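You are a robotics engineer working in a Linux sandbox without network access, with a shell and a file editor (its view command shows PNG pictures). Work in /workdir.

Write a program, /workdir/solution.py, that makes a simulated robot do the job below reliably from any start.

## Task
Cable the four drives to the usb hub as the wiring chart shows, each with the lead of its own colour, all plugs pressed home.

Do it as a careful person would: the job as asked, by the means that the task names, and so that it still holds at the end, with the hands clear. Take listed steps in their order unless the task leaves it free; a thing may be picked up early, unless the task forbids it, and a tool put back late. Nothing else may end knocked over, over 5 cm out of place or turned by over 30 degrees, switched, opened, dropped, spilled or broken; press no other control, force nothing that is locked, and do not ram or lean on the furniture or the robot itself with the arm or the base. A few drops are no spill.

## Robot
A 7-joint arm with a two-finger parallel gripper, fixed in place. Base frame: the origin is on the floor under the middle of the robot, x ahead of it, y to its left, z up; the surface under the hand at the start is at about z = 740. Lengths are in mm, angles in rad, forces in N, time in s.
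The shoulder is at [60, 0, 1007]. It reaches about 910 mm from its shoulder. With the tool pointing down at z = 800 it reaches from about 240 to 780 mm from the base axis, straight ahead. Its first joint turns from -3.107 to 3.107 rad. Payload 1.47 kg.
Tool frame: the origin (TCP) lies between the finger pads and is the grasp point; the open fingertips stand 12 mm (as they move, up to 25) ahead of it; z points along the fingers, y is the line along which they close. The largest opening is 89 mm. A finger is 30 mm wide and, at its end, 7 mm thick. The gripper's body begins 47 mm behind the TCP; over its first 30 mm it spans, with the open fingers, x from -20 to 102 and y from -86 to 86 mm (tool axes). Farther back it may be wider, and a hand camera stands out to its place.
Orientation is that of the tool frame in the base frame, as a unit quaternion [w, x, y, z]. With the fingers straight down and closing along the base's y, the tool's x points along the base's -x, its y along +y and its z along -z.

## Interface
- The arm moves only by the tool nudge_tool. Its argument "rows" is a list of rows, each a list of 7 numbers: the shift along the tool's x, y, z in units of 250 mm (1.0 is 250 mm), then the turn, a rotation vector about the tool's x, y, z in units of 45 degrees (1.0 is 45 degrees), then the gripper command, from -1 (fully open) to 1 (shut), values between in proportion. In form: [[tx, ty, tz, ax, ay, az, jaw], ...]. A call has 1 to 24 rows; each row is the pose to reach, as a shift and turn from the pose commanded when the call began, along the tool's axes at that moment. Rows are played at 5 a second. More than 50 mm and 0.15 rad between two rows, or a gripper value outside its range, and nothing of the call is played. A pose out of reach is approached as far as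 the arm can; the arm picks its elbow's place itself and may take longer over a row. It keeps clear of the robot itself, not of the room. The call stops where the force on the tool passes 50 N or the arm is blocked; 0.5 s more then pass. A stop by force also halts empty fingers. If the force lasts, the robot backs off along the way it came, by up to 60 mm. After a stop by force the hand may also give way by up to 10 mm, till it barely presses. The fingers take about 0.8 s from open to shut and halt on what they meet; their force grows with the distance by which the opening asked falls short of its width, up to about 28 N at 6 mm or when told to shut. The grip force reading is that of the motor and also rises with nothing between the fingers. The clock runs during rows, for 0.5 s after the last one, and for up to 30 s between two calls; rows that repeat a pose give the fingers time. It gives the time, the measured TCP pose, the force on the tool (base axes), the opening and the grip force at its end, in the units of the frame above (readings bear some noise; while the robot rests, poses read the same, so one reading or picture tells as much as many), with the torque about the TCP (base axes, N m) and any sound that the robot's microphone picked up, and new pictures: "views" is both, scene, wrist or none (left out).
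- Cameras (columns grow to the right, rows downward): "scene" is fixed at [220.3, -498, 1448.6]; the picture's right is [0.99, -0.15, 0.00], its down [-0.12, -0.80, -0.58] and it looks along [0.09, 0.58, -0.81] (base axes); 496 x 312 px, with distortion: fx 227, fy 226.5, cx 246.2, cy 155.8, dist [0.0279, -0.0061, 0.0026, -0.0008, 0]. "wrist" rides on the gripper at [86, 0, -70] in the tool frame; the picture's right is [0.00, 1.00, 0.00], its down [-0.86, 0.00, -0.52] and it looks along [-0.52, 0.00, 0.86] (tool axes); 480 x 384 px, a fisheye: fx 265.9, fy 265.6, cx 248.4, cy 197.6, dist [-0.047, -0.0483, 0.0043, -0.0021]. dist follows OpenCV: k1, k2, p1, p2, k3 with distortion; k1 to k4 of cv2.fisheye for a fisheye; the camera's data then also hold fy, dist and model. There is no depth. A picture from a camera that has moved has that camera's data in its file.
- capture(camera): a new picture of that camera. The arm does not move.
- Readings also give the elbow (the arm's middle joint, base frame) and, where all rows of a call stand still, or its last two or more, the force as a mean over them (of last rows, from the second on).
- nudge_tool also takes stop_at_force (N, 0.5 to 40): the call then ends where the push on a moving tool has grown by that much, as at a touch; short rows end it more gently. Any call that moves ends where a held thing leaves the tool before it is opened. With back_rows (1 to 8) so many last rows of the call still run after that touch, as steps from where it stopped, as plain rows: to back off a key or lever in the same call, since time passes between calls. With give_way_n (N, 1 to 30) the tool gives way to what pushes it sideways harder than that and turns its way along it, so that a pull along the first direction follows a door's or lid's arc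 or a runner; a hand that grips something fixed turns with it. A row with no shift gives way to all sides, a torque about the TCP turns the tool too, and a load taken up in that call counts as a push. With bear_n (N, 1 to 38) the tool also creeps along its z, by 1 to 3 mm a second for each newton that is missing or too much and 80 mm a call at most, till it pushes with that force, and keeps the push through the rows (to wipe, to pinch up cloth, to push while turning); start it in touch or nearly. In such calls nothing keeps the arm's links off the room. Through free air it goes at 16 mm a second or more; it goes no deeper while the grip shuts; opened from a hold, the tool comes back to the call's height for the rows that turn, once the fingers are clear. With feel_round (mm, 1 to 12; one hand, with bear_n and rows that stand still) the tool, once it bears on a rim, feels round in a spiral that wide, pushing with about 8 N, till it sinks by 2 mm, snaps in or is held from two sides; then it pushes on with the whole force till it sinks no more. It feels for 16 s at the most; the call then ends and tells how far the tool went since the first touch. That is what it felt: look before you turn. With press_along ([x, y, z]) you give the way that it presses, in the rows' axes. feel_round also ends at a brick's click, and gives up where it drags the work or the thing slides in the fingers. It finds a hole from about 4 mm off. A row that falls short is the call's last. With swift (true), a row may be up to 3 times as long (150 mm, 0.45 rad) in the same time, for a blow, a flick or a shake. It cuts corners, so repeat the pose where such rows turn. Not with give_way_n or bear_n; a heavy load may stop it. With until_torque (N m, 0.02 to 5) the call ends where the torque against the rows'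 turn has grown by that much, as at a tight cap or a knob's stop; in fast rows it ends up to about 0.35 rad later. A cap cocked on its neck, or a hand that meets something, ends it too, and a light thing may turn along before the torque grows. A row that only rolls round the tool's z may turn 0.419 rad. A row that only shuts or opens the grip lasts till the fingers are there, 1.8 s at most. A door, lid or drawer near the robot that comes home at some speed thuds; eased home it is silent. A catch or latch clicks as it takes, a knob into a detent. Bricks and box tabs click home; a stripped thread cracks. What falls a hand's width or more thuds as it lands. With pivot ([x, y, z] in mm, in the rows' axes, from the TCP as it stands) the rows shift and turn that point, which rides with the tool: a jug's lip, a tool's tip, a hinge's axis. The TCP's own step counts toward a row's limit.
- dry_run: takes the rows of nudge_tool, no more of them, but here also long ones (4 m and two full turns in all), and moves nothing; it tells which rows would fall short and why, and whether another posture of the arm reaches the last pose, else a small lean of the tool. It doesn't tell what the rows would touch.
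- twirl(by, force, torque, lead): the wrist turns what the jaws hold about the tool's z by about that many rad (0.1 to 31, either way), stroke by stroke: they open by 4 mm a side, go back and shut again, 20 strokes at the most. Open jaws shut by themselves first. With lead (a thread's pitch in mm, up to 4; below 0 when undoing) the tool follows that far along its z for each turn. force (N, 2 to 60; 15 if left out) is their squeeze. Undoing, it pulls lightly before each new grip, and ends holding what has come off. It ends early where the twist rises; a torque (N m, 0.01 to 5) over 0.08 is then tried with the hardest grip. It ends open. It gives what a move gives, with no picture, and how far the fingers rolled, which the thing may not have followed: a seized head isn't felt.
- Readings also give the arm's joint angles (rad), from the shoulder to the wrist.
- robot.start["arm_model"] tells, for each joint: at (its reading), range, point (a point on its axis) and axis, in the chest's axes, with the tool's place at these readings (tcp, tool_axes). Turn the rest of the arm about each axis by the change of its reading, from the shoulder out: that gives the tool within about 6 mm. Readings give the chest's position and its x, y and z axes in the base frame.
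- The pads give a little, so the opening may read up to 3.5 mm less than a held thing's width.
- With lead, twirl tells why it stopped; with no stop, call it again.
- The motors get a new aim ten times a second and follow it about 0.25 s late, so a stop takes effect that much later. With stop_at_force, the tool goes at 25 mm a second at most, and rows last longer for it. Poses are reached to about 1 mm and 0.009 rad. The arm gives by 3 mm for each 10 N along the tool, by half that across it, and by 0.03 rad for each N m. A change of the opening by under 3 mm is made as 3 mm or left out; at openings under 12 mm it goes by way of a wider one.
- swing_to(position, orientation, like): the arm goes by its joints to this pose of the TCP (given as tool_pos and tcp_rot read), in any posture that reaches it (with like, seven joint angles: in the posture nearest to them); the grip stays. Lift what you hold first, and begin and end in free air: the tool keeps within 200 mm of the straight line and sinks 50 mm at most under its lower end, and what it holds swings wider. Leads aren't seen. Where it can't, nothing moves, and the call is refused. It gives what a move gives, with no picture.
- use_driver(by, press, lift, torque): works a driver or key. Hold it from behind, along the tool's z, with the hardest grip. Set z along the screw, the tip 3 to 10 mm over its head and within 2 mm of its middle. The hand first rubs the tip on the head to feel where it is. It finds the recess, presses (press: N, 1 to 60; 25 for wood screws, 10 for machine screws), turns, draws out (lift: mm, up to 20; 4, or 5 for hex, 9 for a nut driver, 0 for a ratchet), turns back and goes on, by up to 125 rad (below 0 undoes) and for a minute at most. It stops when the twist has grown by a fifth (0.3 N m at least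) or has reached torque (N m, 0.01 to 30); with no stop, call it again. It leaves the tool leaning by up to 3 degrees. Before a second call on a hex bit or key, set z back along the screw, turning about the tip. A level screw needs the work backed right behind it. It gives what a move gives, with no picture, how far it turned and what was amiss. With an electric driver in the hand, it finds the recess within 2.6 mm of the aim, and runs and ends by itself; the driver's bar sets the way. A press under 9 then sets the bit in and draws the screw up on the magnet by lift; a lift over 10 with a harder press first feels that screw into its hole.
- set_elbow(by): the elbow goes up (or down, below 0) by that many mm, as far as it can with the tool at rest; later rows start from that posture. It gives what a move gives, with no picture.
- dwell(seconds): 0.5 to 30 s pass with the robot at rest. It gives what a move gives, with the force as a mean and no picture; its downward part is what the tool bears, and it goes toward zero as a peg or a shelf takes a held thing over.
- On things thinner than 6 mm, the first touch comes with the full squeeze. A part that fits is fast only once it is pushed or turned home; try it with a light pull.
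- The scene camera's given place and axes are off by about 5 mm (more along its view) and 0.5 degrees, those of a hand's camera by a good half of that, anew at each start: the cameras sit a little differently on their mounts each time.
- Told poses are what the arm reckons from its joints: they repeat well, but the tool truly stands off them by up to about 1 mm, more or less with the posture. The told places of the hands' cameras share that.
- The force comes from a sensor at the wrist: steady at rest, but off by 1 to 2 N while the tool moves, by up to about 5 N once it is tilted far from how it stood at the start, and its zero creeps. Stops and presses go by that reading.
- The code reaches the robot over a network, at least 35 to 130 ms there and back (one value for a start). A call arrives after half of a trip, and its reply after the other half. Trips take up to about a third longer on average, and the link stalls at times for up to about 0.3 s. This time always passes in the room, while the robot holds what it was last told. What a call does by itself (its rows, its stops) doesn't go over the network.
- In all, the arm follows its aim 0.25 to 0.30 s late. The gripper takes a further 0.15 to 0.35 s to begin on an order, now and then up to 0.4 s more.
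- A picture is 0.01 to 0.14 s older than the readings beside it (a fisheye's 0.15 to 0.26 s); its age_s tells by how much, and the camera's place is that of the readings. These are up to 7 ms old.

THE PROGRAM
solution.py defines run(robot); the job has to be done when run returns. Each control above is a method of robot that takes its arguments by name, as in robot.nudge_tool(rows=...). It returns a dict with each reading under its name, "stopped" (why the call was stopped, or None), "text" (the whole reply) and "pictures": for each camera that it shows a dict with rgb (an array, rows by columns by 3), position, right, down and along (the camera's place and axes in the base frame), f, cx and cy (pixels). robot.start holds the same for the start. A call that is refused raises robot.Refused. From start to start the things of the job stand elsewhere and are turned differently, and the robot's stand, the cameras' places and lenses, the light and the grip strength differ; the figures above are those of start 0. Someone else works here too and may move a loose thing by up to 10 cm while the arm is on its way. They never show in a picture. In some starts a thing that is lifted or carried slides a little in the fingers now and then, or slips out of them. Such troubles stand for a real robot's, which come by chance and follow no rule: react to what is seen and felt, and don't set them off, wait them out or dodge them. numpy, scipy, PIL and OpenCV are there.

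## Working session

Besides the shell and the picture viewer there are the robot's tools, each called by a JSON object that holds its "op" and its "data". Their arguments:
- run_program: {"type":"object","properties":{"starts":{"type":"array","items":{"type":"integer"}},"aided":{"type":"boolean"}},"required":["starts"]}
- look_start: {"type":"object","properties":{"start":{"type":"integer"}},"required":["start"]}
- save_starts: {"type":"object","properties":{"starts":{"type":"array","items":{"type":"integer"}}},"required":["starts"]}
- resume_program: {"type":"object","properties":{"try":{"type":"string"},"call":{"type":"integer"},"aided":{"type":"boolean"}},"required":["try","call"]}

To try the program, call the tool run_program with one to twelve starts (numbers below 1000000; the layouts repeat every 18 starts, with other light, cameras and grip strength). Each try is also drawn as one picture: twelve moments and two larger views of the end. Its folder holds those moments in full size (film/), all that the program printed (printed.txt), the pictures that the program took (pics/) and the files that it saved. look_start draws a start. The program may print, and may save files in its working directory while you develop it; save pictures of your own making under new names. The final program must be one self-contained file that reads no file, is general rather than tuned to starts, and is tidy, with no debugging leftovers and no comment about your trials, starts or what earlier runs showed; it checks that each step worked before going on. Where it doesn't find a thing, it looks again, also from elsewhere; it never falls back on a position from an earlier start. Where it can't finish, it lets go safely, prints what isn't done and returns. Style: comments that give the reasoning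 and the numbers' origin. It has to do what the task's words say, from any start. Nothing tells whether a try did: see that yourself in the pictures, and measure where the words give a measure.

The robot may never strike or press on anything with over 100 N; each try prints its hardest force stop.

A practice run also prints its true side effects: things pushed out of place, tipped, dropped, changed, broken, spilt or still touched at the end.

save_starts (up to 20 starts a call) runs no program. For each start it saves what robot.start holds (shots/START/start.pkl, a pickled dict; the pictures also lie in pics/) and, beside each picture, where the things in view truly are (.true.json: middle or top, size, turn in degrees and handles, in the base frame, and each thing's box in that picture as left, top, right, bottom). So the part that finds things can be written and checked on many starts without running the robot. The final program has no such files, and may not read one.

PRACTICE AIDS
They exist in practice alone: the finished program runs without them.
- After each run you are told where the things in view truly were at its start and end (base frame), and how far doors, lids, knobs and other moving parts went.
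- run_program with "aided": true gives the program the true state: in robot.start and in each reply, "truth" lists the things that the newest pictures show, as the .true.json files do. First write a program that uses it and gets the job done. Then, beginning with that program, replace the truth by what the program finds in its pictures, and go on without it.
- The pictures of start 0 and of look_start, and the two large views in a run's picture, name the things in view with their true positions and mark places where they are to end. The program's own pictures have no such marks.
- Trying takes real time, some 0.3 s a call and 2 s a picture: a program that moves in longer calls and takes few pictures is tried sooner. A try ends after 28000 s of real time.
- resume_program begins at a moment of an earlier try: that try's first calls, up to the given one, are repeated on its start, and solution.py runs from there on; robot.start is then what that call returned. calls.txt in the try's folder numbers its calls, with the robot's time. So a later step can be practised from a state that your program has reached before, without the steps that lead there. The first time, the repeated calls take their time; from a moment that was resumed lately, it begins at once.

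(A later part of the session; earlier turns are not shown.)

```bash
cd /workdir && wc -l src/*.py && cat src/a_head.py
```

```text
  159 src/a_head.py
  221 src/b_view.py
  406 src/c_bench.py
  160 src/d_arm.py
  283 src/e_plan.py
  440 src/f_job.py
 1669 total
"""Cable four drives to a USB hub as the wiring chart shows."""
import collections
import dataclasses
import itertools

import cv2
import numpy as np
from scipy.optimize import least_squares
from scipy.sparse.csgraph import minimum_spanning_tree, shortest_path
from scipy.spatial import cKDTree, distance_matrix
from scipy.spatial.transform import Rotation
from scipy.special import erf

UP = np.array([0.0, 0.0, 1.0])
COLOURS = ("red", "yellow", "green", "blue")

# Sizes of the things (mm), measured in close pictures and by touch.
TABLE_Z = 740.0                             # as told; refined from the ports' height
HUB_SIZE = (176.0, 90.0, 48.0)
HUB_MIDDLE = 4.5                            # the hub's middle lies so far behind its ports
DRIVE_SIZE = (21.0, 112.0, 90.0)            # the height is that over the table
RACK_SIZE = (176.0, 124.0, 40.0)
BANK_MIDDLE = 32.3                          # the drives' middle lies so far behind their ports
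PORT_X = np.array([-63.0, -21.0, 21.0, 63.0])   # same pitch on the hub and on the bank
DIGIT_Y, DIGIT_HEIGHT = -26.0, 14.5         # the numbers printed before the hub's ports
# White print at each port (a number, a drive's label): how far behind it, and half its field's size.
PRINT = {"hub": (DIGIT_Y, 10, 10), "bank": (54.5, 8, 27)}
SHELL, BODY, NECK = 10.0, 24.0, 10.0        # a plug's three stiff parts, from its tip
PLUG_LENGTH = SHELL + BODY + NECK
PLUG_WIDTH, PLUG_THICK, NECK_WIDTH = 16.0, 9.0, 6.0
# A plug's axes start at its tip: x is the way it points, y its width, z its thickness.
PLUG_MIDDLE = np.array([-SHELL - BODY / 2, 0.0, 0.0])
PLUG_TAIL = np.array([-PLUG_LENGTH, 0.0, 0.0])
CABLE_RADIUS = 2.0
CABLE_REACH = 215.0                         # of its 290 mm, what is left between two tight bends
CABLE_TOP = 210.0                           # how high over the table a plugged lead can arch

# The hand, in tool axes.
FINGER_TIP, FINGER_HALF = 24.8, 15.0        # fingertips at small openings; half a finger's width
FULL_GAP = 89.0
GRASP_PLAY = 12.0                           # the fingers come down so much wider than the plug
TIP_CLEARANCE = 0.7                         # and shut so far over the table
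CABLE_GAP = 20.0                            # their opening for a cable, whose place is less sure
CAMERA_AT = np.array([86.0, 0.0, -70.0])
FINE = 0.5                                  # mm between samples where a place has to be exact
GIVE = 0.7                                  # mm that the aim must go on for each N of push


class Trouble(Exception):
    """A step did not work; the text says what was seen or felt."""


# ---------------------------------------------------------------- geometry

def unit(v):
    v = np.asarray(v, float)
    return v / (np.linalg.norm(v, axis=-1, keepdims=True) + 1e-12)


def turn(rotation_vector):
    return Rotation.from_rotvec(rotation_vector).as_matrix()


def level(heading):
    return np.array([np.cos(heading), np.sin(heading), 0.0])


def heading_of(v):
    return float(np.arctan2(v[1], v[0]))


def wrap(angle):
    return (angle + np.pi) % (2 * np.pi) - np.pi


def crossing(a, b, c, d):
    """Whether the lines a-b and c-d cross, seen from above."""
    return bool(np.cross(b - a, c - a)[2] * np.cross(b - a, d - a)[2] < 0 > np.cross(d - c, a - c)[2] * np.cross(d - c, b - c)[2])


def leaning(heading, lean):
    """Tool axes with the camera toward `heading`, the fingers `lean` degrees from down toward it."""
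    ahead, a = level(heading), np.radians(lean)
    x, z = ahead * np.cos(a) + UP * np.sin(a), ahead * np.sin(a) - UP * np.cos(a)
    return np.column_stack([x, np.cross(z, x), z])


class Pose:
    """A place p and axes R (its columns x, y, z)."""

    def __init__(self, p, R):
        self.p, self.R = np.array(p, float), np.array(R, float)
        self.x, self.y, self.z = self.R.T

    @staticmethod
    def flat(p, heading):
        return Pose(p, np.column_stack([level(heading), level(heading + np.pi / 2), UP]))

    def at(self, local):
        return np.asarray(local, float) @ self.R.T + self.p

    def local(self, points):
        return (np.asarray(points, float) - self.p) @ self.R

    def shifted(self, by):
        return Pose(self.p + by, self.R)

    def inverse(self):
        return Pose(-self.R.T @ self.p, self.R.T)

    def __matmul__(self, other):
        return Pose(self.at(other.p), self.R @ other.R)


class Box:
    """The space from `low` to `high` in the axes of `pose`."""

    def __init__(self, low, high, pose=Pose(np.zeros(3), np.eye(3))):
        self.low, self.high, self.pose = np.array(low, float), np.array(high, float), pose

    def distance(self, points):
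        """Signed: below zero inside."""
        local = self.pose.local(points)
        out = np.maximum(self.low - local, local - self.high)
        most = np.maximum(np.maximum(out[..., 0], out[..., 1]), out[..., 2])
        out = np.maximum(out, 0)
        return np.sqrt(np.einsum("...i,...i", out, out)) + np.minimum(most, 0)

    def corners(self):
        return self.pose.at(list(itertools.product(*zip(self.low, self.high))))

    def range_from(self, eye, rays, grown):
        """How far each ray goes till it meets the box, made larger by `grown` (inf: it misses)."""
        start, way = self.pose.local(eye), (rays @ self.pose.R).T + 1e-12
        a, b = (self.low - grown - start)[:, None] / way, (self.high + grown - start)[:, None] / way
        enter, leave = np.minimum(a, b).max(axis=0), np.maximum(a, b).min(axis=0)
        return np.where((enter < leave) & (enter > 0), enter, np.inf)


PLUG_BODY = Box((-SHELL - BODY, -PLUG_WIDTH / 2, -PLUG_THICK / 2), (-SHELL, PLUG_WIDTH / 2, PLUG_THICK / 2))
PLUG_CORNERS = np.vstack([PLUG_BODY.corners(), Box((-SHELL, -6, -2.25), (0, 6, 2.25)).corners()])


def hand_balls(gap):
    """The hand as balls (x, y, z, radius) in tool axes; the first FINGER_BALLS are the fingers."""
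    def pair(xs, y, zs, radius):
        return [(x, side * y, z, radius) for x in xs for z in zs for side in (-1, 1)]

    return np.array(pair((-11.5, -4, 4, 11.5), gap / 2 + 3.5, (21.3, 13), 3.5)
                    + pair((-9, 0, 9), gap / 2 + 6, (2, -9), 6.5)
                    + pair((-7, 7), gap / 2 + 12, (-21,), 11) + pair((-6, 6), gap / 2 + 26, (-38,), 12)   # knuckles
                    + pair((-12, 12), 46, (-55,), 8) + pair((0,), 14, (-67,), 21) + pair((0,), 40, (-67,), 21)
                    + pair((0,), 24, (-110,), 38) + [(0, 0, z, 43) for z in (-155, -200, -245)]          # wrist
                    + pair((86,), 10, (-72,), 21) + [(65, 0, -110, 16), (-48, 0, -100, 15)])             # camera, connector


FINGER_BALLS = 28
```

```bash
cd /workdir && cat src/f_job.py | head -420
```

```text
# ---------------------------------------------------------------- the job

# Outlooks round the bench: the camera's place in site axes, the tool's heading and its lean.
SURVEY = [((-220, 0, 300), 90, 30), ((-160, 190, 300), 90, 15), ((0, 150, 380), 90, 15),
          ((160, 190, 300), 90, 15), ((220, 0, 300), 90, 30), ((0, -20, 380), 90, 30)]
# How the tip is tried: mm along and across the row, and degrees of twist. A port's mouth catches
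# it from 1.5 mm and 6 degrees off.
PECKS = ((0, 0, 0), (2.5, 0, 0), (-2.5, 0, 0), (0, 2.2, 0), (0, -2.2, 0), (0, 0, 9), (0, 0, -9), (5, 0, 0), (-5, 0, 0))
MOST_STEPS = 22                                     # about ten are needed when all goes well


@dataclasses.dataclass(order=True)
class Step:
    """Take `plug` in `hold` at the stand `grasp` to the stand `goal`: its port in the row `name` if
    `direct`, else a place on the table. Without a plug, the lead is fetched by its cable."""
    cost: float
    colour: int = dataclasses.field(compare=False)
    name: str = dataclasses.field(compare=False, default=None)
    plug: Pose = dataclasses.field(compare=False, default=None)
    grasps: dict = dataclasses.field(compare=False, default=None)
    hold: Hold = dataclasses.field(compare=False, default=None)
    goal: Stand = dataclasses.field(compare=False, default=None)
    direct: bool = dataclasses.field(compare=False, default=False)


class Job:
    def __init__(self, robot):
        self.robot, self.arm, self.kinematics = robot, Arm(robot), Kinematics(robot.start)
        self.mount = np.zeros(6)
        self.bench = self.planner = None
        self.tried = collections.Counter()          # so that what has not helped is not chosen again and again

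    # -- moving and looking

    def here(self):
        return Stand(self.arm.pose, self.arm.joints)

    def swing(self, stand):
        for pose, posture in self.kinematics.stations((self.arm.pose, self.arm.joints), (stand.pose, stand.posture), 12):
            before, force = self.arm.pose, self.arm.force
            try:
                stopped = self.arm.swing(pose, posture)
            except Trouble:                         # with the wrist nearly straight it may find no way by the joints
                stopped = self.arm.move(pose)
            if np.linalg.norm(self.arm.force) > max(11, np.linalg.norm(force) + 4):     # more than a tilt explains
                DBG('  PULL', self.arm.force)
                self.arm.move(before)
                raise Trouble("something held the hand back")
            if stopped or np.linalg.norm(self.arm.pose.p - pose.p) > 25:
                raise Trouble(f"a move ended early ({stopped or 'out of reach'})")

    def travel(self, stand, **carrying):
        for halt in self.planner.route(self.here(), stand, self.arm.gap, **carrying):
            self.swing(halt)

    def picture(self):
        view = View(self.robot.capture(camera="wrist")["pictures"]["wrist"], self.mount)
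        if self.bench and self.bench.chart:
            self.bench.shade(view, self.arm.pose, self.arm.gap)
        return view

    def look(self, place, heading, lean):
        """A picture from about `place` (site axes), with the tool's heading and lean in degrees."""
        site = self.bench.site
        ahead = heading_of(site.x) + np.radians(heading)
        eye, wanted = site.at(place), leaning(ahead, lean)
        sight = leaning(ahead, lean - 25)[:, 2]     # about the picture's middle; it keeps pointing at the same spot
        changes = list(itertools.product((0, -50, 50), (0, -50, -100, 50, 100), (0, 50), (0, -35, 35)))
        poses = []
        for *shift, turned in changes:
            R = turn(np.cross(site.R @ shift, sight) / place[2]) @ turn(sight * np.radians(turned)) @ wanted
            poses.append(Pose(eye + site.R @ shift - R @ CAMERA_AT, R))
        stands = self.planner.weigh(poses, FULL_GAP)
        for stand, change in zip(stands, changes):
            stand.cost += 0.01 * np.abs(change).sum()
        self.travel(self.planner.least(stands))
        if self.arm.gap < FULL_GAP - 5:
            self.arm.grip(FULL_GAP)                 # open fingers hide least
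        return self.picture()

    def look_round(self, outlooks):
        """Pictures from those of the outlooks that can be reached."""
        views = []
        for outlook in outlooks:
            try:
                views.append(self.look(*outlook))
            except Trouble as trouble:
                DBG('TROUBLE look', outlook, trouble)
                print(f"A view was left out: {trouble}.")
        if len(views) <= len(outlooks) / 2:
            raise Trouble("too few of the places to look from were reached")
        return views

    # -- getting to know the bench

    def set_rows(self, rows):
        self.bench = Bench(rows)
        self.planner = Planner(self.kinematics, self.bench)

    def find_bench(self, aside):
        """Find the hub and the drives, calibrate the hand camera on their ports, and read the
        chart. `aside` shifts the first looks, for another try."""
        scene = View(self.robot.capture(camera="scene")["pictures"]["scene"])
        score, bank = find_bank(scene, Pose.flat([200, 0, TABLE_Z + DRIVE_SIZE[2]], 0), 650, range(-180, 0, 15))
        if score < 0.3:
            raise Trouble("the drives were not seen")
        self.set_rows({"hub": Pose(bank.at([0, -110, HUB_SIZE[2] - DRIVE_SIZE[2]]), bank.R), "bank": bank})
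        overview = self.look((aside, 70, 340), 90, 20)
        _, bank = find_bank(overview, bank, 100, range(-20, 21, 4))
        _, hub = find_hub(overview, self.bench.rows["hub"], 120, range(-24, 25, 3))
        bank_score, bank = find_marks(overview, bank, PORTS, 20, range(-12, 13))
        hub_score, hub = find_marks(overview, hub, PORTS, 5, range(-3, 4))
        DBG('scores', np.round([score, bank_score, hub_score], 2).tolist())
        if min(bank_score, hub_score) < 0.35:
            raise Trouble("the ports were not seen")
        self.set_rows({"hub": hub, "bank": bank})
        chart_views = self.look_round([((x + aside, 130, 400), 90, 55) for x in (90, 0, -90)])
        # The mount shows in views from opposite headings, from near and far, and at the picture's rim.
        views = [overview] + self.look_round([((0, 50, 270), 180, 25), ((-150, 50, 210), 180, -20),
                                              ((150, 50, 210), 0, -20), ((0, 50, 270), 0, 25)])
        rise = self.feel_hub_top() - hub.p[2]
        views.append(self.picture())
        round_views = self.look_round(SURVEY)
        self.mount, rows, miss = calibrate(views + round_views, {name: row.shifted(UP * rise) for name, row in self.bench.rows.items()})
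        DBG('calibrated', self.mount, round(miss, 2), 'rise', round(rise, 1))
        if miss > 1:
            raise Trouble("the views of the ports do not agree")
        for view in chart_views:
            view.remount(self.mount)
        self.set_rows(rows)
        self.bench.note_prints(round_views)
        self.bench.read_drives(overview)
        self.bench.chart, self.bench.port_of["hub"] = read_chart(chart_views, rows["bank"])

    def feel_hub_top(self):
        """Its height by a light touch, which is surer than the pictures' depth."""
        hub = self.bench.rows["hub"]
        self.arm.grip(PLUG_WIDTH)
        poses = [Pose(hub.at([0, -15, FINGER_TIP + 12]), leaning(heading_of(hub.x) + turned, 0)) for turned in (1.0, 1.5, 2.0)]
        self.travel(self.planner.least(self.planner.weigh(poses, PLUG_WIDTH)))
        if not self.arm.touch(-UP * 24):
            raise Trouble("the hub's top was not felt")
        top = self.arm.pose.p[2] - FINGER_TIP
        self.arm.shift(UP * 20)
        self.arm.grip(FULL_GAP)
        return top

    def survey(self, elsewhere):
        """Look at the whole bench from all round and note where everything is now. If the free
        end of a lead that has been begun is not seen, look again from other places."""
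        bench = self.bench
        first = int(np.argmin([np.linalg.norm(bench.site.at(place) - self.arm.pose.p) for place, _, _ in SURVEY]))
        views = self.look_round([(place + elsewhere * self.planner.dice.uniform(-50, 50, 3) * [1, 1, 0], *angles)
                                 for place, *angles in SURVEY[first:] + SURVEY[:first]])
        bench.update(views, self.arm.popped)
        self.arm.popped = False
        DBG_SURVEY(self, views)
        if not elsewhere and any(len(bench.open_ports(c)) == 1 and not bench.plugs[c] for c in range(4)):
            self.survey(True)

    # -- handling a plug

    def take(self, plug, colour, hold, stand):
        """Grip a plug about in the given hold. Gives its pose in the hand."""
        def tool():
            return self.planner.off_ground(plug @ hold.tool, hold.opening, plug)

        self.arm.grip(hold.opening)
        self.travel(self.planner.beside(stand, stand_off(stand.pose)))
        plug = self.sight_plug(plug, colour) if self.bench.resting(plug) else self.sight_twice(plug, colour)
        before = plug
        for distance in (28, 10):                   # nearer pictures tell more
            self.approach(stand_off(tool(), distance))
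            plug = self.sight_plug(plug, colour)
        if plug.x[2] < -0.1 and np.linalg.norm(plug.p - before.p) > 3:
            plug = self.sight_twice(plug, colour)   # the hand has pushed the cable, which tilts the plug
        goal = tool()
        self.approach(goal.shifted(UP * 1.5))
        if self.planner.headroom(goal, hold.opening, plug) < 2:
            # Touching the table tells just how deep the plug will sit in the fingers.
            self.arm.touch(goal.p - UP * 6 - self.arm.aim.p)
            DBG('  touched', self.arm.pose.p - goal.p)
            rise = UP * np.clip(self.planner.headroom(self.arm.pose, hold.opening, plug), -2, 2)
            goal, plug = goal.shifted(rise), plug.shifted(rise)
        self.arm.reach(goal)
        seen = self.sight_plug(plug, colour)
        pinch = PLUG_TAIL + [NECK / 2, 0, 0] if hold.by_neck else PLUG_MIDDLE
        moved = seen.at(pinch) - plug.at(pinch)
        self.arm.reach(goal.shifted(moved))
        self.arm.grip(0)
        held = self.arm.pose.inverse() @ plug.shifted(moved)
        DBG('  gripped', self.arm.gap, DBG_HELD(self.arm.pose @ held, colour))
        self.check_grip(hold)
        self.bench.cables[colour] = np.zeros((0, 3))
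        return Pose(held.p * [1, 0, 1], hold.plug.R)        # the pads centre and square it

    def approach(self, goal):
        if self.arm.move(goal, step=5, stop_at_force=6) and np.linalg.norm(self.arm.pose.p - goal.p) > 2.5:
            raise Trouble("the hand met something")

    def sight_plug(self, plug, colour):
        """Where the plug is now. One picture shows no depth, so its height and tilt are kept."""
        fit = PlugFit([self.picture()], colour, plug.at(PLUG_MIDDLE))
        return self.confirmed(fit.refine(fit.nearest(plug), np.eye(3)[:2], UP), colour)

    def sight_twice(self, plug, colour):
        """The plug's whole pose, from rolling the hand to either side."""
        middle, views = self.arm.aim, []
        for angle in (0.35, -0.35):
            self.approach(middle @ Pose(np.zeros(3), turn(UP * angle)))
            views.append(self.picture())
        self.approach(middle)
        seen = self.confirmed(self.bench.settle(PlugFit(views, colour, plug.at(PLUG_MIDDLE)), plug), colour)
        return seen if seen.z @ plug.z > 0 else Pose(seen.p, seen.R * [1, -1, -1])

    @staticmethod
    def confirmed(match, colour):
        DBG('  close', round(match.overlap, 2), DBG_PLUG(match.plug, colour))
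        if match.overlap < 0.55:
            raise Trouble(f"the {COLOURS[colour]} plug was not where it had been seen")
        return match.plug

    def holds(self, hold):
        return abs(self.arm.gap - hold.width) < 1.2

    def check_grip(self, hold):
        if not self.holds(hold):
            raise Trouble(f"the fingers are {self.arm.gap:.0f} mm apart, not {hold.width:.0f} mm as on a plug")

    def lift(self, height):
        if self.arm.shift(unit(2 * UP - self.arm.pose.z) * height, step=4, stop_at_force=6):
            raise Trouble("the lead could not be lifted")

    def carry(self, hold, stand, tool, tether):
        """Lift the held plug and take the hand to the pose `tool`, which is near `stand`."""
        self.lift(30)
        self.travel(self.planner.beside(stand, tool), hold=hold, **tether)
        self.check_grip(hold)

    def lay_down(self, hold, stand, tether):
        self.carry(hold, stand, stand.pose.shifted(UP * 25), tether)
        self.arm.touch(-UP * 27, step=3)
        self.arm.shift(UP * 1.5)

    def fetch(self, colour):
        """Draw a lead out to the side by its cable, for a plug that is hidden or cannot be taken."""
        pinch, top, end = self.planner.fetching(colour)
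        self.arm.grip(CABLE_GAP)
        self.travel(self.planner.beside(pinch, stand_off(pinch.pose)))
        self.approach(pinch.pose.shifted(UP * 4))
        self.arm.touch(pinch.pose.p - self.arm.aim.p)
        self.arm.grip(0)
        if self.arm.gap < CABLE_RADIUS:
            raise Trouble(f"the {COLOURS[colour]} cable was missed")
        self.lift(50)
        self.swing(top)
        self.swing(end)

    def insert(self, colour, name, hold, held, stand, tether):
        """Set the held plug into its port and press it till it snaps home."""
        port = self.bench.port(colour, name)
        tool = stand.pose @ hold.plug @ held.inverse()
        self.carry(hold, stand, tool.shifted(UP * 35), tether)
        score, place = peak(port_map(self.picture(), port, 4), FINE)
        DBG('  port seen', round(score, 2), place, 'held', DBG_PLUG(self.arm.pose @ held, colour))
        if score > 0.6:                             # the view grazes along the row, so it tells less that way
            tool = tool.shifted(port.R @ (place * [0.25, 0.7, 0]))
        for along, across, twist in PECKS:
            # A tip that is off along the row is so in part because the plug is tilted in the fingers.
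            tilt = turn(UP * np.radians(twist)) @ turn(-port.y * along / 80)
            DBG('  peck', along, across, twist)
            if self.peck(hold, port, Pose(port.at([along, across, 0]) + tilt @ (tool.p - port.p), tilt @ tool.R)):
                self.bench.seated.add((colour, name))
                return
            DBG('     ', DBG_HELD(standing(port), colour))
        raise Trouble(f"the {COLOURS[colour]} plug did not go home")

    def peck(self, hold, port, aim):
        """One try at a port, on whose mouth the tip should stand with the hand at `aim`. Gives
        whether the plug snapped home; if not, it is lifted again."""
        arm = self.arm
        arm.snapped = False
        arm.move(aim.shifted(UP * 6), step=4, stop_at_force=4)
        arm.reach(Pose([*aim.p[:2], max(aim.p[2] + 6, arm.pose.p[2] + 1)], aim.R))
        self.check_grip(hold)
        free = arm.force
        arm.touch(aim.p - UP * 10 - arm.pose.p)
        touched = arm.pose.p
        DBG('    touch', (touched - aim.p) @ port.R, 'free', free)

        def sinks(force, depth):
            arm.push(force, free, touched, aim.p[2] - SHELL - 5)
            DBG('    ', force, 'sink', round(touched[2] - arm.pose.p[2], 1), (arm.force - free) @ port.R, arm.gap, arm.snapped)
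            return touched[2] - arm.pose.p[2] > depth or touched[2] < aim.p[2] - 3

        # A tip on the rim does not sink, so it is pressed no harder.
        if sinks(12, 0.8) and sinks(22, 1.3) and sinks(32, 3):
            sinks(42, 0)
        deep = arm.pose.p[2] < aim.p[2] - SHELL + 1.5
        arm.ease()
        if arm.snapped:
            return True
        # Where no snap was heard, a plug that is all the way in and withstands a light pull is home too.
        return bool(arm.shift(UP * (aim.p[2] + 6 - arm.pose.p[2]), step=1.5, stop_at_force=4)) and deep and arm.pose.p[2] < aim.p[2] - 5

    def let_go(self):
        """Open a little, back out the way the hand points, and rise over the cables. Where one of
        them holds the hand down, give it slack and slide out from under it."""
        arm = self.arm
        if arm.gap < PLUG_WIDTH + 4:
            arm.grip(PLUG_WIDTH + 6)
        height = self.bench.table + CABLE_TOP + FINGER_TIP
        if arm.pose.p[2] > height - 30:
            return
        arm.shift(-arm.pose.z * 70, step=5, stop_at_force=6)
        low, ahead = arm.pose, unit(np.cross(arm.pose.y, UP))
        for aside in (0 * UP, ahead, -ahead, low.y, -low.y):
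            arm.move(low.shifted(60 * aside), step=5, stop_at_force=6)
            if not arm.shift(UP * max(height - arm.pose.p[2], 1), step=8, stop_at_force=6):
                return
            DBG('  withdrawn: held down', arm.force, self.bench.site.local(arm.pose.p))
            arm.shift(UP * (low.p[2] - arm.pose.p[2]), step=8, stop_at_force=10)

    # -- choosing what to do

    def tether(self, plug, colour):
        """Where the lead's other end is, and how much it matters not to pull at it."""
        fixed = self.bench.fixed_end(colour)
        if fixed:
            return dict(anchor=bend_of(fixed), pull_cost=1.0)
        others = [other for other in self.bench.plugs[colour] if other is not plug]
        return dict(anchor=bend_of(others[0]) if others else bend_of(plug) - plug.x * CABLE_REACH, pull_cost=0.02)

    def drawback(self, plug, colour, name):
        """What speaks against plugging this end into this row now."""
        bench = self.bench
        cost = 1.5 * max(0, self.tried[colour, name] - 1)
        if bench.fixed_end(colour):
            return cost - 8                         # finish a lead before the next one lands on it
        others = [other for other in bench.plugs[colour] if other is not plug]
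        if not others:
            return cost + 6
        # The other end will be drawn to about 205 mm from the port; it needs room there, on the table.
        port = bench.port(colour, name).p
        landing = np.array([*port[:2], bench.table]) + unit((others[0].at(PLUG_MIDDLE) - port) * [1, 1, 0]) * 205
        cost += 0.08 * max(0, 55 - bench.room(landing + UP * 30)) + 0.05 * max(0, -70 - bench.site.local(landing)[1])
        cost += 0.01 * np.linalg.norm(landing - others[0].at(PLUG_MIDDLE)) + (name == "hub")
        for c in range(4):
            if (c, "hub") in bench.seated and crossing(port, landing, bench.port(c, "hub").p, bench.port(c, "bank").p):
                cost += 2
        return cost

    def steps_for(self, colour):
        """What could be done next with a lead."""
        bench, names = self.bench, self.bench.open_ports(colour)
        if names:
            yield Step((8 if bench.fixed_end(colour) else 25) + 3 * self.tried[colour, None], colour)
        for plug in bench.plugs[colour][:len(names)]:
            grasps, anchor = self.planner.grasps(plug, colour), self.tether(plug, colour)["anchor"]
            for hold, grasp in grasps.items():
                grasp.cost += 1.5 * self.tried[colour, hold]
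            for name in names if grasps else []:
                drawback = self.drawback(plug, colour, name)
                for cost, hold, goal in self.planner.insertions(grasps, bench.port(colour, name), anchor)[:1]:
                    yield Step(drawback + cost, colour, name, plug, grasps, hold, goal, True)
                # Laying it down elsewhere first is slow to plan, so its cost is only guessed here.
                yield Step(drawback + min(grasp.cost for grasp in grasps.values()) + 4.5, colour, name, plug, grasps)

    def choose(self):
        steps = [step for colour in range(4) for step in self.steps_for(colour)]
        DBG('choices', *[f"{s.cost:.1f} {COLOURS[s.colour][0]}{(s.name or 'F')[0]}{s.plug and round(self.bench.site.local(s.plug.p)[1])} {s.hold};" for s in sorted(steps)[:6]])
        while True:
            step = min(steps)
            if step.hold or not step.plug:
                return step
            anchor, port = self.tether(step.plug, step.colour)["anchor"], self.bench.port(step.colour, step.name)
            cost, step.hold, step.goal = self.planner.staging(step.colour, step.grasps, port, anchor)
            step.cost = self.drawback(step.plug, step.colour, step.name) + cost + 2
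            DBG('  staging', COLOURS[step.colour][0] + step.name[0], round(cost, 1), step.hold and (step.hold, self.bench.site.local((step.goal.pose @ step.hold.plug).p), (step.goal.pose @ step.hold.plug).x @ self.bench.site.R))

    def advance(self):
        step = self.choose()
        colour, hold = step.colour, step.hold
        self.tried.update({(colour, step.name), (colour, hold)})
        if not step.plug:
            DBG('DO', COLOURS[colour], 'Fetch - fetch way 0')
            self.fetch(colour)
            return
        DBG('DO', COLOURS[colour], step.name, hold, 'direct' if step.direct else 'stage', 'way', round((step.goal.pose @ hold.plug).z @ self.bench.site.x))
        tether = self.tether(step.plug, colour)
        held = self.take(step.plug, colour, hold, step.grasps[hold])
        try:
            if step.direct:
                self.insert(colour, step.name, hold, held, step.goal, tether)
            else:
                self.lay_down(hold, step.goal, tether)
        except Trouble:
            if self.arm.gap > CABLE_RADIUS:         # the lead is still in the fingers: put it back
                self.lay_down(hold, step.grasps[hold], tether)
            raise
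        self.tried[colour, hold] = 0

    def get_ready(self):
        for aside in (0, -60, 60, 0):
            try:
                return self.find_bench(aside)
            except Trouble as trouble:
                DBG('TROUBLE', trouble)
                print(f"Looking again: {trouble}.")
                if self.bench:
                    self.let_go()
                self.bench = None
        return None

    def work(self):
        self.get_ready()
        if not self.bench:
            print("Not done: the hub, the drives and the chart were not found, so nothing was plugged in.")
            return
        worked = True
```

```bash
cd /workdir && sed -n 420,440p src/f_job.py; cat src/e_plan.py
```

```text
        worked = True
        for steps_left in range(MOST_STEPS, -1, -1):
            try:
                self.survey(elsewhere=not worked)
                if len(self.bench.seated) == 8 or not steps_left:
                    break
                self.advance()
                worked = True
            except Trouble as trouble:
                DBG('TROUBLE', trouble, trouble.__context__ or '')
                DBG_SHOT()
                print(f"Trying again: {trouble}.")
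                worked = False
            self.let_go()
        self.let_go()
        missing = [f"{COLOURS[colour]} lead to the {name}" for colour in range(4) for name in self.bench.open_ports(colour)]
        print(f"Not done: {', '.join(missing)}." if missing else "All eight plugs are home.")


def run(robot):
    Job(robot).work()
# ---------------------------------------------------------------- planning

class Hold:
    """One way of holding a plug. `tool` is the hand's pose in the plug's axes. `roll` (quarter
    turns) picks the face that the hand comes from, and the fingers lean toward the tip by `lean`
    degrees. They take either the body, with their lowest corner level with its far face, or the
    neck, with that corner `depth` past the axis. The body slips at about 27 N, which some ports
    need and more; held by the neck, the plug bears on the fingers with its shoulders."""

    def __init__(self, lean, depth, camera_ahead, roll):
        self.lean, self.by_neck, self.camera_ahead, self.roll = lean, depth is not None, camera_ahead, roll
        self.width, height = (PLUG_THICK, PLUG_WIDTH) if roll % 2 else (PLUG_WIDTH, PLUG_THICK)
        self.opening = self.width + GRASP_PLAY
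        along, rise = FINGER_HALF * np.cos(np.radians(lean)), FINGER_HALF * abs(np.sin(np.radians(lean)))
        self.cost = 0.01 * abs(lean - 50) + roll % 2
        if not camera_ahead:                        # it sees the plug from behind, the worse the more it leans
            self.cost += 1 + 0.08 * max(lean, 0)
        if self.by_neck:
            def front(level_):                      # how far the fingertips reach forward up to a level
                return along * min((level_ + depth) / (rise + 1e-9) - 1, 1)

            self.width, back = NECK_WIDTH, SHELL + BODY + 1.5 + front(height / 2)
            self.contact = PLUG_LENGTH - back + front(0)
            self.cost += 0.2 * (NECK - self.contact) + (lean == 0 and camera_ahead)
        else:
            # The lowest corner is on the body, and the shell stays free to enter a port.
            back = max(SHELL + 1 + along, 28 - along) if lean >= 0 else 16 + along
            depth, self.contact = height / 2 - TIP_CLEARANCE, BODY
            self.cost += 3
        R = leaning(0, lean) if camera_ahead else leaning(np.pi, -lean)
        fingertips = np.array([-back, 0, rise - depth])
        self.tool = Pose(np.zeros(3), turn([roll * np.pi / 2, 0, 0])) @ Pose(fingertips - FINGER_TIP * R[:, 2], R)
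        self.plug = self.tool.inverse()
        self.name = f"{'N' if self.by_neck else 'B'}{lean}/{depth:.0f}{'a' if camera_ahead else 'b'}{roll}"   # DBG
    def __repr__(self): return self.name   # DBG


# Lean and depth: the deeper holds of the neck are for a plug whose cable has raised its tail.
HOLD_SHAPES = ([(lean, None) for lean in (-40, -20, 0, 15, 30, 40, 50)]
               + [(0, 3.8), (45, 3.8), (52, 3.8), (58, 3.8), (48, 8), (58, 8), (68, 8),
                  (15, 12), (22, 15), (30, 17.5), (38, 19.5), (45, 21), (60, 23.5)])
HOLDS = [hold for hold in (Hold(*shape, camera_ahead, roll) for shape in HOLD_SHAPES
                           for camera_ahead in (True, False) for roll in range(4)) if hold.contact > 3.4]


class Stand:
    """A pose of the hand, with the arm's posture for it and how risky it is."""

    def __init__(self, pose, posture, cost=0.0):
        self.pose, self.posture, self.cost = pose, posture, cost


def stand_off(tool, distance=55):
    """Where the hand comes from to take a plug."""
    return tool.shifted(unit(UP - 2 * tool.z) * distance)


def jaws(tool, gap):
    """The ends of the fingers and the space between them."""
    return Box((-FINGER_HALF, -gap / 2 - 7, -20), (FINGER_HALF, gap / 2 + 7, FINGER_TIP), tool)


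def bend_of(plug):
    """Where the stiff cable can first be taken as bent."""
    return plug.at(PLUG_TAIL - [25, 0, 0])


class Planner:
    """Weighs poses and ways by how near they bring the arm to what is on the bench."""

    def __init__(self, kinematics, bench):
        self.kinematics, self.bench = kinematics, bench
        self.dice = np.random.default_rng(0)

    def _balls(self, postures, gap):
        """The hand's, wrist's and forearm's balls from the TCP, for each posture, and their radii."""
        p, R, joints, _ = self.kinematics.forward(postures)
        hand = hand_balls(gap)
        links = np.stack([joints[:, 5] + share * (joints[:, 3] - joints[:, 5]) for share in (0, 0.3, 0.6, 1)], axis=1)
        return (np.concatenate([hand[:, :3] @ R.transpose(0, 2, 1), links - p[:, None]], axis=1),
                np.r_[hand[:, 3], 60, 60, 70, 70])

    def _gaps(self, centres, radii):
        """How far balls are from solid things, from the table and from cables."""
        cables = cKDTree(np.vstack(self.bench.cables)).query(centres, distance_upper_bound=70)[0]
        return self.bench.room(centres) - radii, centres[..., 2] - self.bench.table - radii, cables - radii

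    def weigh(self, poses, gap, cable_cost=0.006):
        """A Stand for each pose; its cost is infinite where the arm cannot be there."""
        if not poses:
            return []
        postures, cost = self.kinematics.postures(poses)
        offsets, radii = self._balls(postures, gap)
        solid, table, cable = self._gaps(np.array([pose.p for pose in poses])[:, None] + offsets, radii)
        fingers = np.minimum(solid, table + 5)[:, :FINGER_BALLS].min(axis=1)    # they may touch the table
        rest = np.minimum(solid, table)[:, FINGER_BALLS:].min(axis=1)
        cost += 0.3 * np.maximum(4 - fingers, 0) + 0.1 * np.maximum(15 - rest, 0)
        cost += cable_cost * np.maximum(6 - cable[:, FINGER_BALLS:], 0).sum(axis=1)
        cost[(fingers < -0.5) | (rest < 4)] = np.inf
        return [Stand(*entry) for entry in zip(poses, postures, cost)]

    @staticmethod
    def least(stands):
        stand = min(stands, key=lambda s: s.cost)
        if not np.isfinite(stand.cost):
            raise Trouble("a pose is out of reach")
        return stand

    def beside(self, stand, pose):
        """The Stand for a pose near that of `stand`."""
        postures, _ = self.kinematics.solve(pose.p[None], pose.R[None], stand.posture[None], rounds=12)
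        return Stand(pose, postures[0])

    def grasps(self, plug, colour):
        """{hold: stand} for the holds in which the plug can be taken where it is."""
        holds = [hold for hold in HOLDS if (plug @ hold.tool).z[2] < -0.2 and abs((plug @ hold.tool).y[2]) < 0.75
                 and self.headroom(plug @ hold.tool, hold.opening, plug) > (-0.5 if hold.by_neck else -5)]
        own, cable = Box((-PLUG_LENGTH - 60, -15, -15), (5, 15, 15), plug), self.bench.cables[colour]
        strays = np.vstack([cable[own.distance(cable) > 0], self.bench.other_cables(colour)])
        near = cKDTree(cable[np.linalg.norm(cable - plug.p, axis=1) < 190])     # a push on this part tilts the plug
        found = {}
        for gap in sorted({hold.opening for hold in holds}):
            kind, balls = [hold for hold in holds if hold.opening == gap], hand_balls(gap)[FINGER_BALLS:]
            tools = [self.off_ground(plug @ hold.tool, gap, plug) for hold in kind]
            stands = self.weigh(tools + [stand_off(tool) for tool in tools], gap, 0.02)
            for hold, stand, before in zip(kind, stands, stands[len(kind):]):
                pinched = min(0.3 * np.sum(jaws(stand.pose, gap).distance(strays) < CABLE_RADIUS), 4)
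                pushed = np.clip(np.max(balls[:, 3] + CABLE_RADIUS - near.query(stand.pose.at(balls[:, :3]))[0]), 0, 12)
                raised = (stand.pose.p - (plug @ hold.tool).p)[2]
                stand.cost = max(stand.cost, before.cost) + pinched + 0.35 * pushed + 0.5 * raised
                if np.isfinite(stand.cost):
                    found[hold] = stand
        return found

    def off_ground(self, tool, gap, plug):
        """The pose, raised as far as is needed to keep the fingers off what lies under the plug."""
        return tool.shifted(UP * max(0, TIP_CLEARANCE - self.headroom(tool, gap, plug)))

    def headroom(self, tool, gap, plug):
        return jaws(tool, gap).corners()[:, 2].min() - self.bench.ground(plug.p)

    def winding(self, start, end, hold, anchor):
        """The cost of how far the cable, which runs to `anchor`, is wound round the hand once the
        plug has been carried from one stand to another."""
        sides = self.kinematics.forward(np.linspace(start.posture, end.posture, 8))[1][:, :, 1]
        backs = np.cross(sides, UP if hold.camera_ahead else -UP)
        leads = (anchor - np.linspace(start.pose.p, end.pose.p, 8)) * [1, 1, 0]
        angle = abs(np.unwrap(np.arctan2((leads * sides).sum(axis=1), (leads * backs).sum(axis=1)))[-1])
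        return 0.3 * angle + 2 * max(0, angle - 1.7) ** 2

    def insertions(self, grasps, port, anchor):
        """(cost, hold, stand at the port) for the holds that can set the plug into a port, best first."""
        pairs = list(itertools.product(grasps, (1, -1)))
        tools = [standing(port, way).shifted(-UP * SHELL) @ hold.tool for hold, way in pairs]
        found = []
        for (hold, _), stand in zip(pairs, self.weigh(tools, 12)):
            if stand.pose.z[2] < 0.05 and np.isfinite(stand.cost):
                cost = hold.cost + grasps[hold].cost + stand.cost + self.winding(grasps[hold], stand, hold, anchor)
                found.append((cost, hold, Stand(stand.pose.shifted(UP * SHELL), stand.posture)))
        return sorted(found, key=lambda f: f[0])

    def route(self, start, end, gap, hold=None, anchor=None, pull_cost=1.0):
        """Stands that lead from `start` to `end` over two corners, which are found by trying many.
        A held plug should stay within the cable's reach of `anchor`."""
        postures = np.linspace(start.posture, end.posture, 21)
        places, axes, joints, _ = self.kinematics.forward(postures)
        wrists = joints[:, 5] - places
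        offsets, radii = self._balls(postures, gap)
        keep = np.r_[0:FINGER_BALLS:3, FINGER_BALLS:len(radii)]
        offsets, radii = offsets[:, keep], radii[keep]
        if hold:
            offsets = np.concatenate([offsets, hold.plug.at([[-5, 0, 0], PLUG_MIDDLE]) @ axes.transpose(0, 2, 1)], axis=1)
            radii = np.r_[radii, 8, 9]
        ends = np.array([[*start.pose.p, 0], [*end.pose.p, 20]])        # place, and index of the posture

        def costs(corners):
            knots = np.concatenate([np.broadcast_to(ends[:1], (len(corners), 1, 4)), corners,
                                    np.broadcast_to(ends[1:], (len(corners), 1, 4))], axis=1)
            legs = np.diff(knots, axis=1)
            way = (knots[:, :-1, None] + legs[:, :, None] * np.linspace(0.125, 1, 8)[:, None]).reshape(len(knots), -1, 4)
            strides = np.repeat(np.linalg.norm(legs * [1, 1, 1, 6], axis=2), 8, axis=1) / 8
            turned = np.rint(way[..., 3]).astype(int)
            solid, table, cable = self._gaps(way[:, :, None, :3] + offsets[turned], radii)
            room = np.minimum(solid, table).min(axis=2)
            cost = 0.3 + 0.05 * np.maximum(22 - room, 0) ** 2 + 0.03 * np.maximum(15 - cable, 0).sum(axis=2)
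            stretch = np.linalg.norm(way[..., :3] + wrists[turned] - self.kinematics.shoulder, axis=2)
            cost += 0.02 * (stretch - np.clip(stretch, 255, 620)) ** 2      # beyond, the elbow is folded or straight
            cost = (cost * strides).sum(axis=1) + 500 * np.maximum(6 - room.min(axis=1), 0)
            if anchor is not None:
                lead = way[..., :3] + (axes @ bend_of(hold.plug))[turned] - anchor
                swept = self._gaps(anchor + lead[:, :, None] * np.array([0.3, 0.5, 0.7, 0.9])[:, None], 0)[2]
                cost += (0.03 * np.maximum(22 - swept, 0).sum(axis=2) * strides).sum(axis=1)
                span = np.linalg.norm(lead, axis=2)
                cost += pull_cost * np.maximum(span.max(axis=1) - np.maximum(CABLE_REACH, span[:, -1]), 0) ** 2
            return cost, room.min(axis=1)

        straight = np.linspace(*ends, 4)[1:3]
        if costs(straight[None])[0][0] < 0.3 * np.linalg.norm((ends[1] - ends[0]) * [1, 1, 1, 6]) + 5:
            return [end]
        tries = np.array([straight] + [[[*ends[0, :2], z, 0], [*ends[1, :2], z, 20]]
                                       for z in self.bench.table + np.arange(80, 360, 30)])
        for spread in (70, 50, 30, 15):
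            tries = np.concatenate([tries, tries[self.dice.integers(len(tries), size=60)]
                                    + self.dice.normal(size=(60, 2, 4)) * spread * [1, 1, 0.7, 0.1]])
            tries[..., 3] = np.sort(np.clip(np.rint(tries[..., 3]), 0, 20))
            tries = tries[np.argsort(costs(tries)[0])[:6]]
        for corners, room in zip(tries, costs(tries)[1]):
            turned = corners[:, 3].astype(int)
            solved, good = self.kinematics.solve(corners[:, :3], axes[turned], postures[turned], rounds=16)
            if good.all() and room > 0:
                DBG('  route', self.bench.site.local(corners[:, :3]).round().tolist(), turned, round(room), costs(corners[None])[0].round())
                return [Stand(Pose(p, R), q) for p, R, q in zip(corners[:, :3], axes[turned], solved)] + [end]
        raise Trouble("no free way was found for the arm")

    def staging(self, colour, grasps, port, anchor):
        """Where to lay a plug down so that it can then be taken for a port: (cost, hold, stand).
        `grasps` are those that can take it now."""
        site = self.bench.site
        others = cKDTree(self.bench.other_cables(colour)[:, :2])
        places = []
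        for x, y, heading in itertools.product(range(-240, 241, 20), range(-40, 221, 20), np.radians(range(0, 360, 20))):
            if abs(x) >= 140:                       # beside the hub and the drives, where the leads lay
                plug = plug_at(site.at([x, y, PLUG_THICK / 2]), heading_of(site.x) + heading)
                reach = bend_of(plug) - anchor
                kink = abs(wrap(heading_of(plug.x) - heading_of(reach)))         # it would spring back from that
                slack = CABLE_REACH - np.linalg.norm(reach)
                if slack > 0 and kink < 1.2:
                    crowd = max(0, 40 - others.query(plug.at(PLUG_MIDDLE)[:2])[0])
                    places.append((0.08 * crowd + kink ** 2 + 0.01 * slack, plug))
        places.sort(key=lambda place: place[0])
        holds = [hold for hold in grasps if not hold.by_neck]
        found = []
        for cost, plug in places[:150:3]:
            later = self.insertions(self.grasps(plug, colour), port, anchor)
            tools = [plug @ Pose(UP * (PLUG_WIDTH - PLUG_THICK) / 2 * (hold.roll % 2), turn([-hold.roll * np.pi / 2, 0, 0]))
                     @ hold.tool for hold in holds if later]
            found += [(cost + grasps[hold].cost + stand.cost + self.winding(grasps[hold], stand, hold, anchor)
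                       + 0.01 * abs(hold.lean) + later[0][0], hold, stand)
                      for hold, stand in zip(holds, self.weigh(tools, PLUG_WIDTH + GRASP_PLAY)) if np.isfinite(stand.cost)]
        return min(found, key=lambda f: f[0], default=(np.inf, None, None))

    def cable_pieces(self, colour, root):
        """(place, direction, length of cable from `root`) for clear, fairly level pieces of a lead."""
        cable, places, tangents = self.bench.cables[colour], [root], [UP]
        for point in cable:
            patch = cable[np.linalg.norm(cable - point, axis=1) < 12]
            place = patch.mean(axis=0)
            if len(patch) >= 10 and np.linalg.norm(places - place, axis=1).min() > 10:
                _, spread, axes = np.linalg.svd(patch - place, full_matrices=False)
                if spread[1] < 0.5 * spread[0]:
                    places.append(place)
                    tangents.append(axes[0])
        lengths, before = shortest_path(minimum_spanning_tree(distance_matrix(places, places)), directed=False,
                                        indices=0, return_predecessors=True)
        return [(place, tangent * np.sign(tangent @ (place - places[i])), length)
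                for place, tangent, length, i in zip(places, tangents, lengths, before) if abs(tangent[2]) < 0.75]

    def fetching(self, colour):
        """How to draw a lead out to the side by its cable: the stands at which the hand pinches it,
        passes over the bench, and lets go."""
        bench, site, fixed = self.bench, self.bench.site, self.bench.fixed_end(colour)
        root = fixed.at(PLUG_TAIL) if fixed else site.at([0, 90, 50])
        ways = []
        for (place, tangent, length), side, ahead in itertools.product(self.cable_pieces(colour, root), (1, -1), (1, -1)):
            radius = min(0.8 * length, CABLE_REACH) if fixed else CABLE_REACH
            goal = root + side * radius * site.x
            R = leaning(heading_of(ahead * tangent), 0)
            pinch = self.off_ground(Pose(place + UP * (FINGER_TIP - 10), R), CABLE_GAP, Pose(place, R))
            cost = (0.05 * max(0, 210 - abs(site.local(goal)[0])) + 0.01 * np.linalg.norm(goal - place) + 2 * self.dice.random()
                    + np.sum(jaws(pinch, CABLE_GAP).distance(bench.other_cables(colour)) < CABLE_RADIUS))
            top = root + UP * radius if fixed else (place + goal) / 2 + UP * 150
            if radius > 80:
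                ways.append((cost, pinch, top, Pose(goal + UP * 20, leaning(heading_of(ahead * side * site.x), 0))))
        plans = [(cost + start.cost + end.cost + 0.5 * np.abs(start.posture - end.posture).max(), start, top, end)
                 for (cost, _, top, _), start, end in zip(ways, *(self.weigh([way[k] for way in ways], CABLE_GAP) for k in (1, 3)))]
        cost, start, top, end = min(plans, key=lambda plan: plan[0], default=[np.inf] * 4)
        if not np.isfinite(cost):
            raise Trouble(f"the {COLOURS[colour]} lead cannot be taken")
        halfway = (start.posture + end.posture) / 2
        DBG('FETCH', COLOURS[colour], round(cost, 1), site.local(start.pose.p), site.local(end.pose.p))
        return start, self.beside(Stand(None, halfway), Pose(top + UP * 15, self.kinematics.forward(halfway[None])[1][0])), end
```

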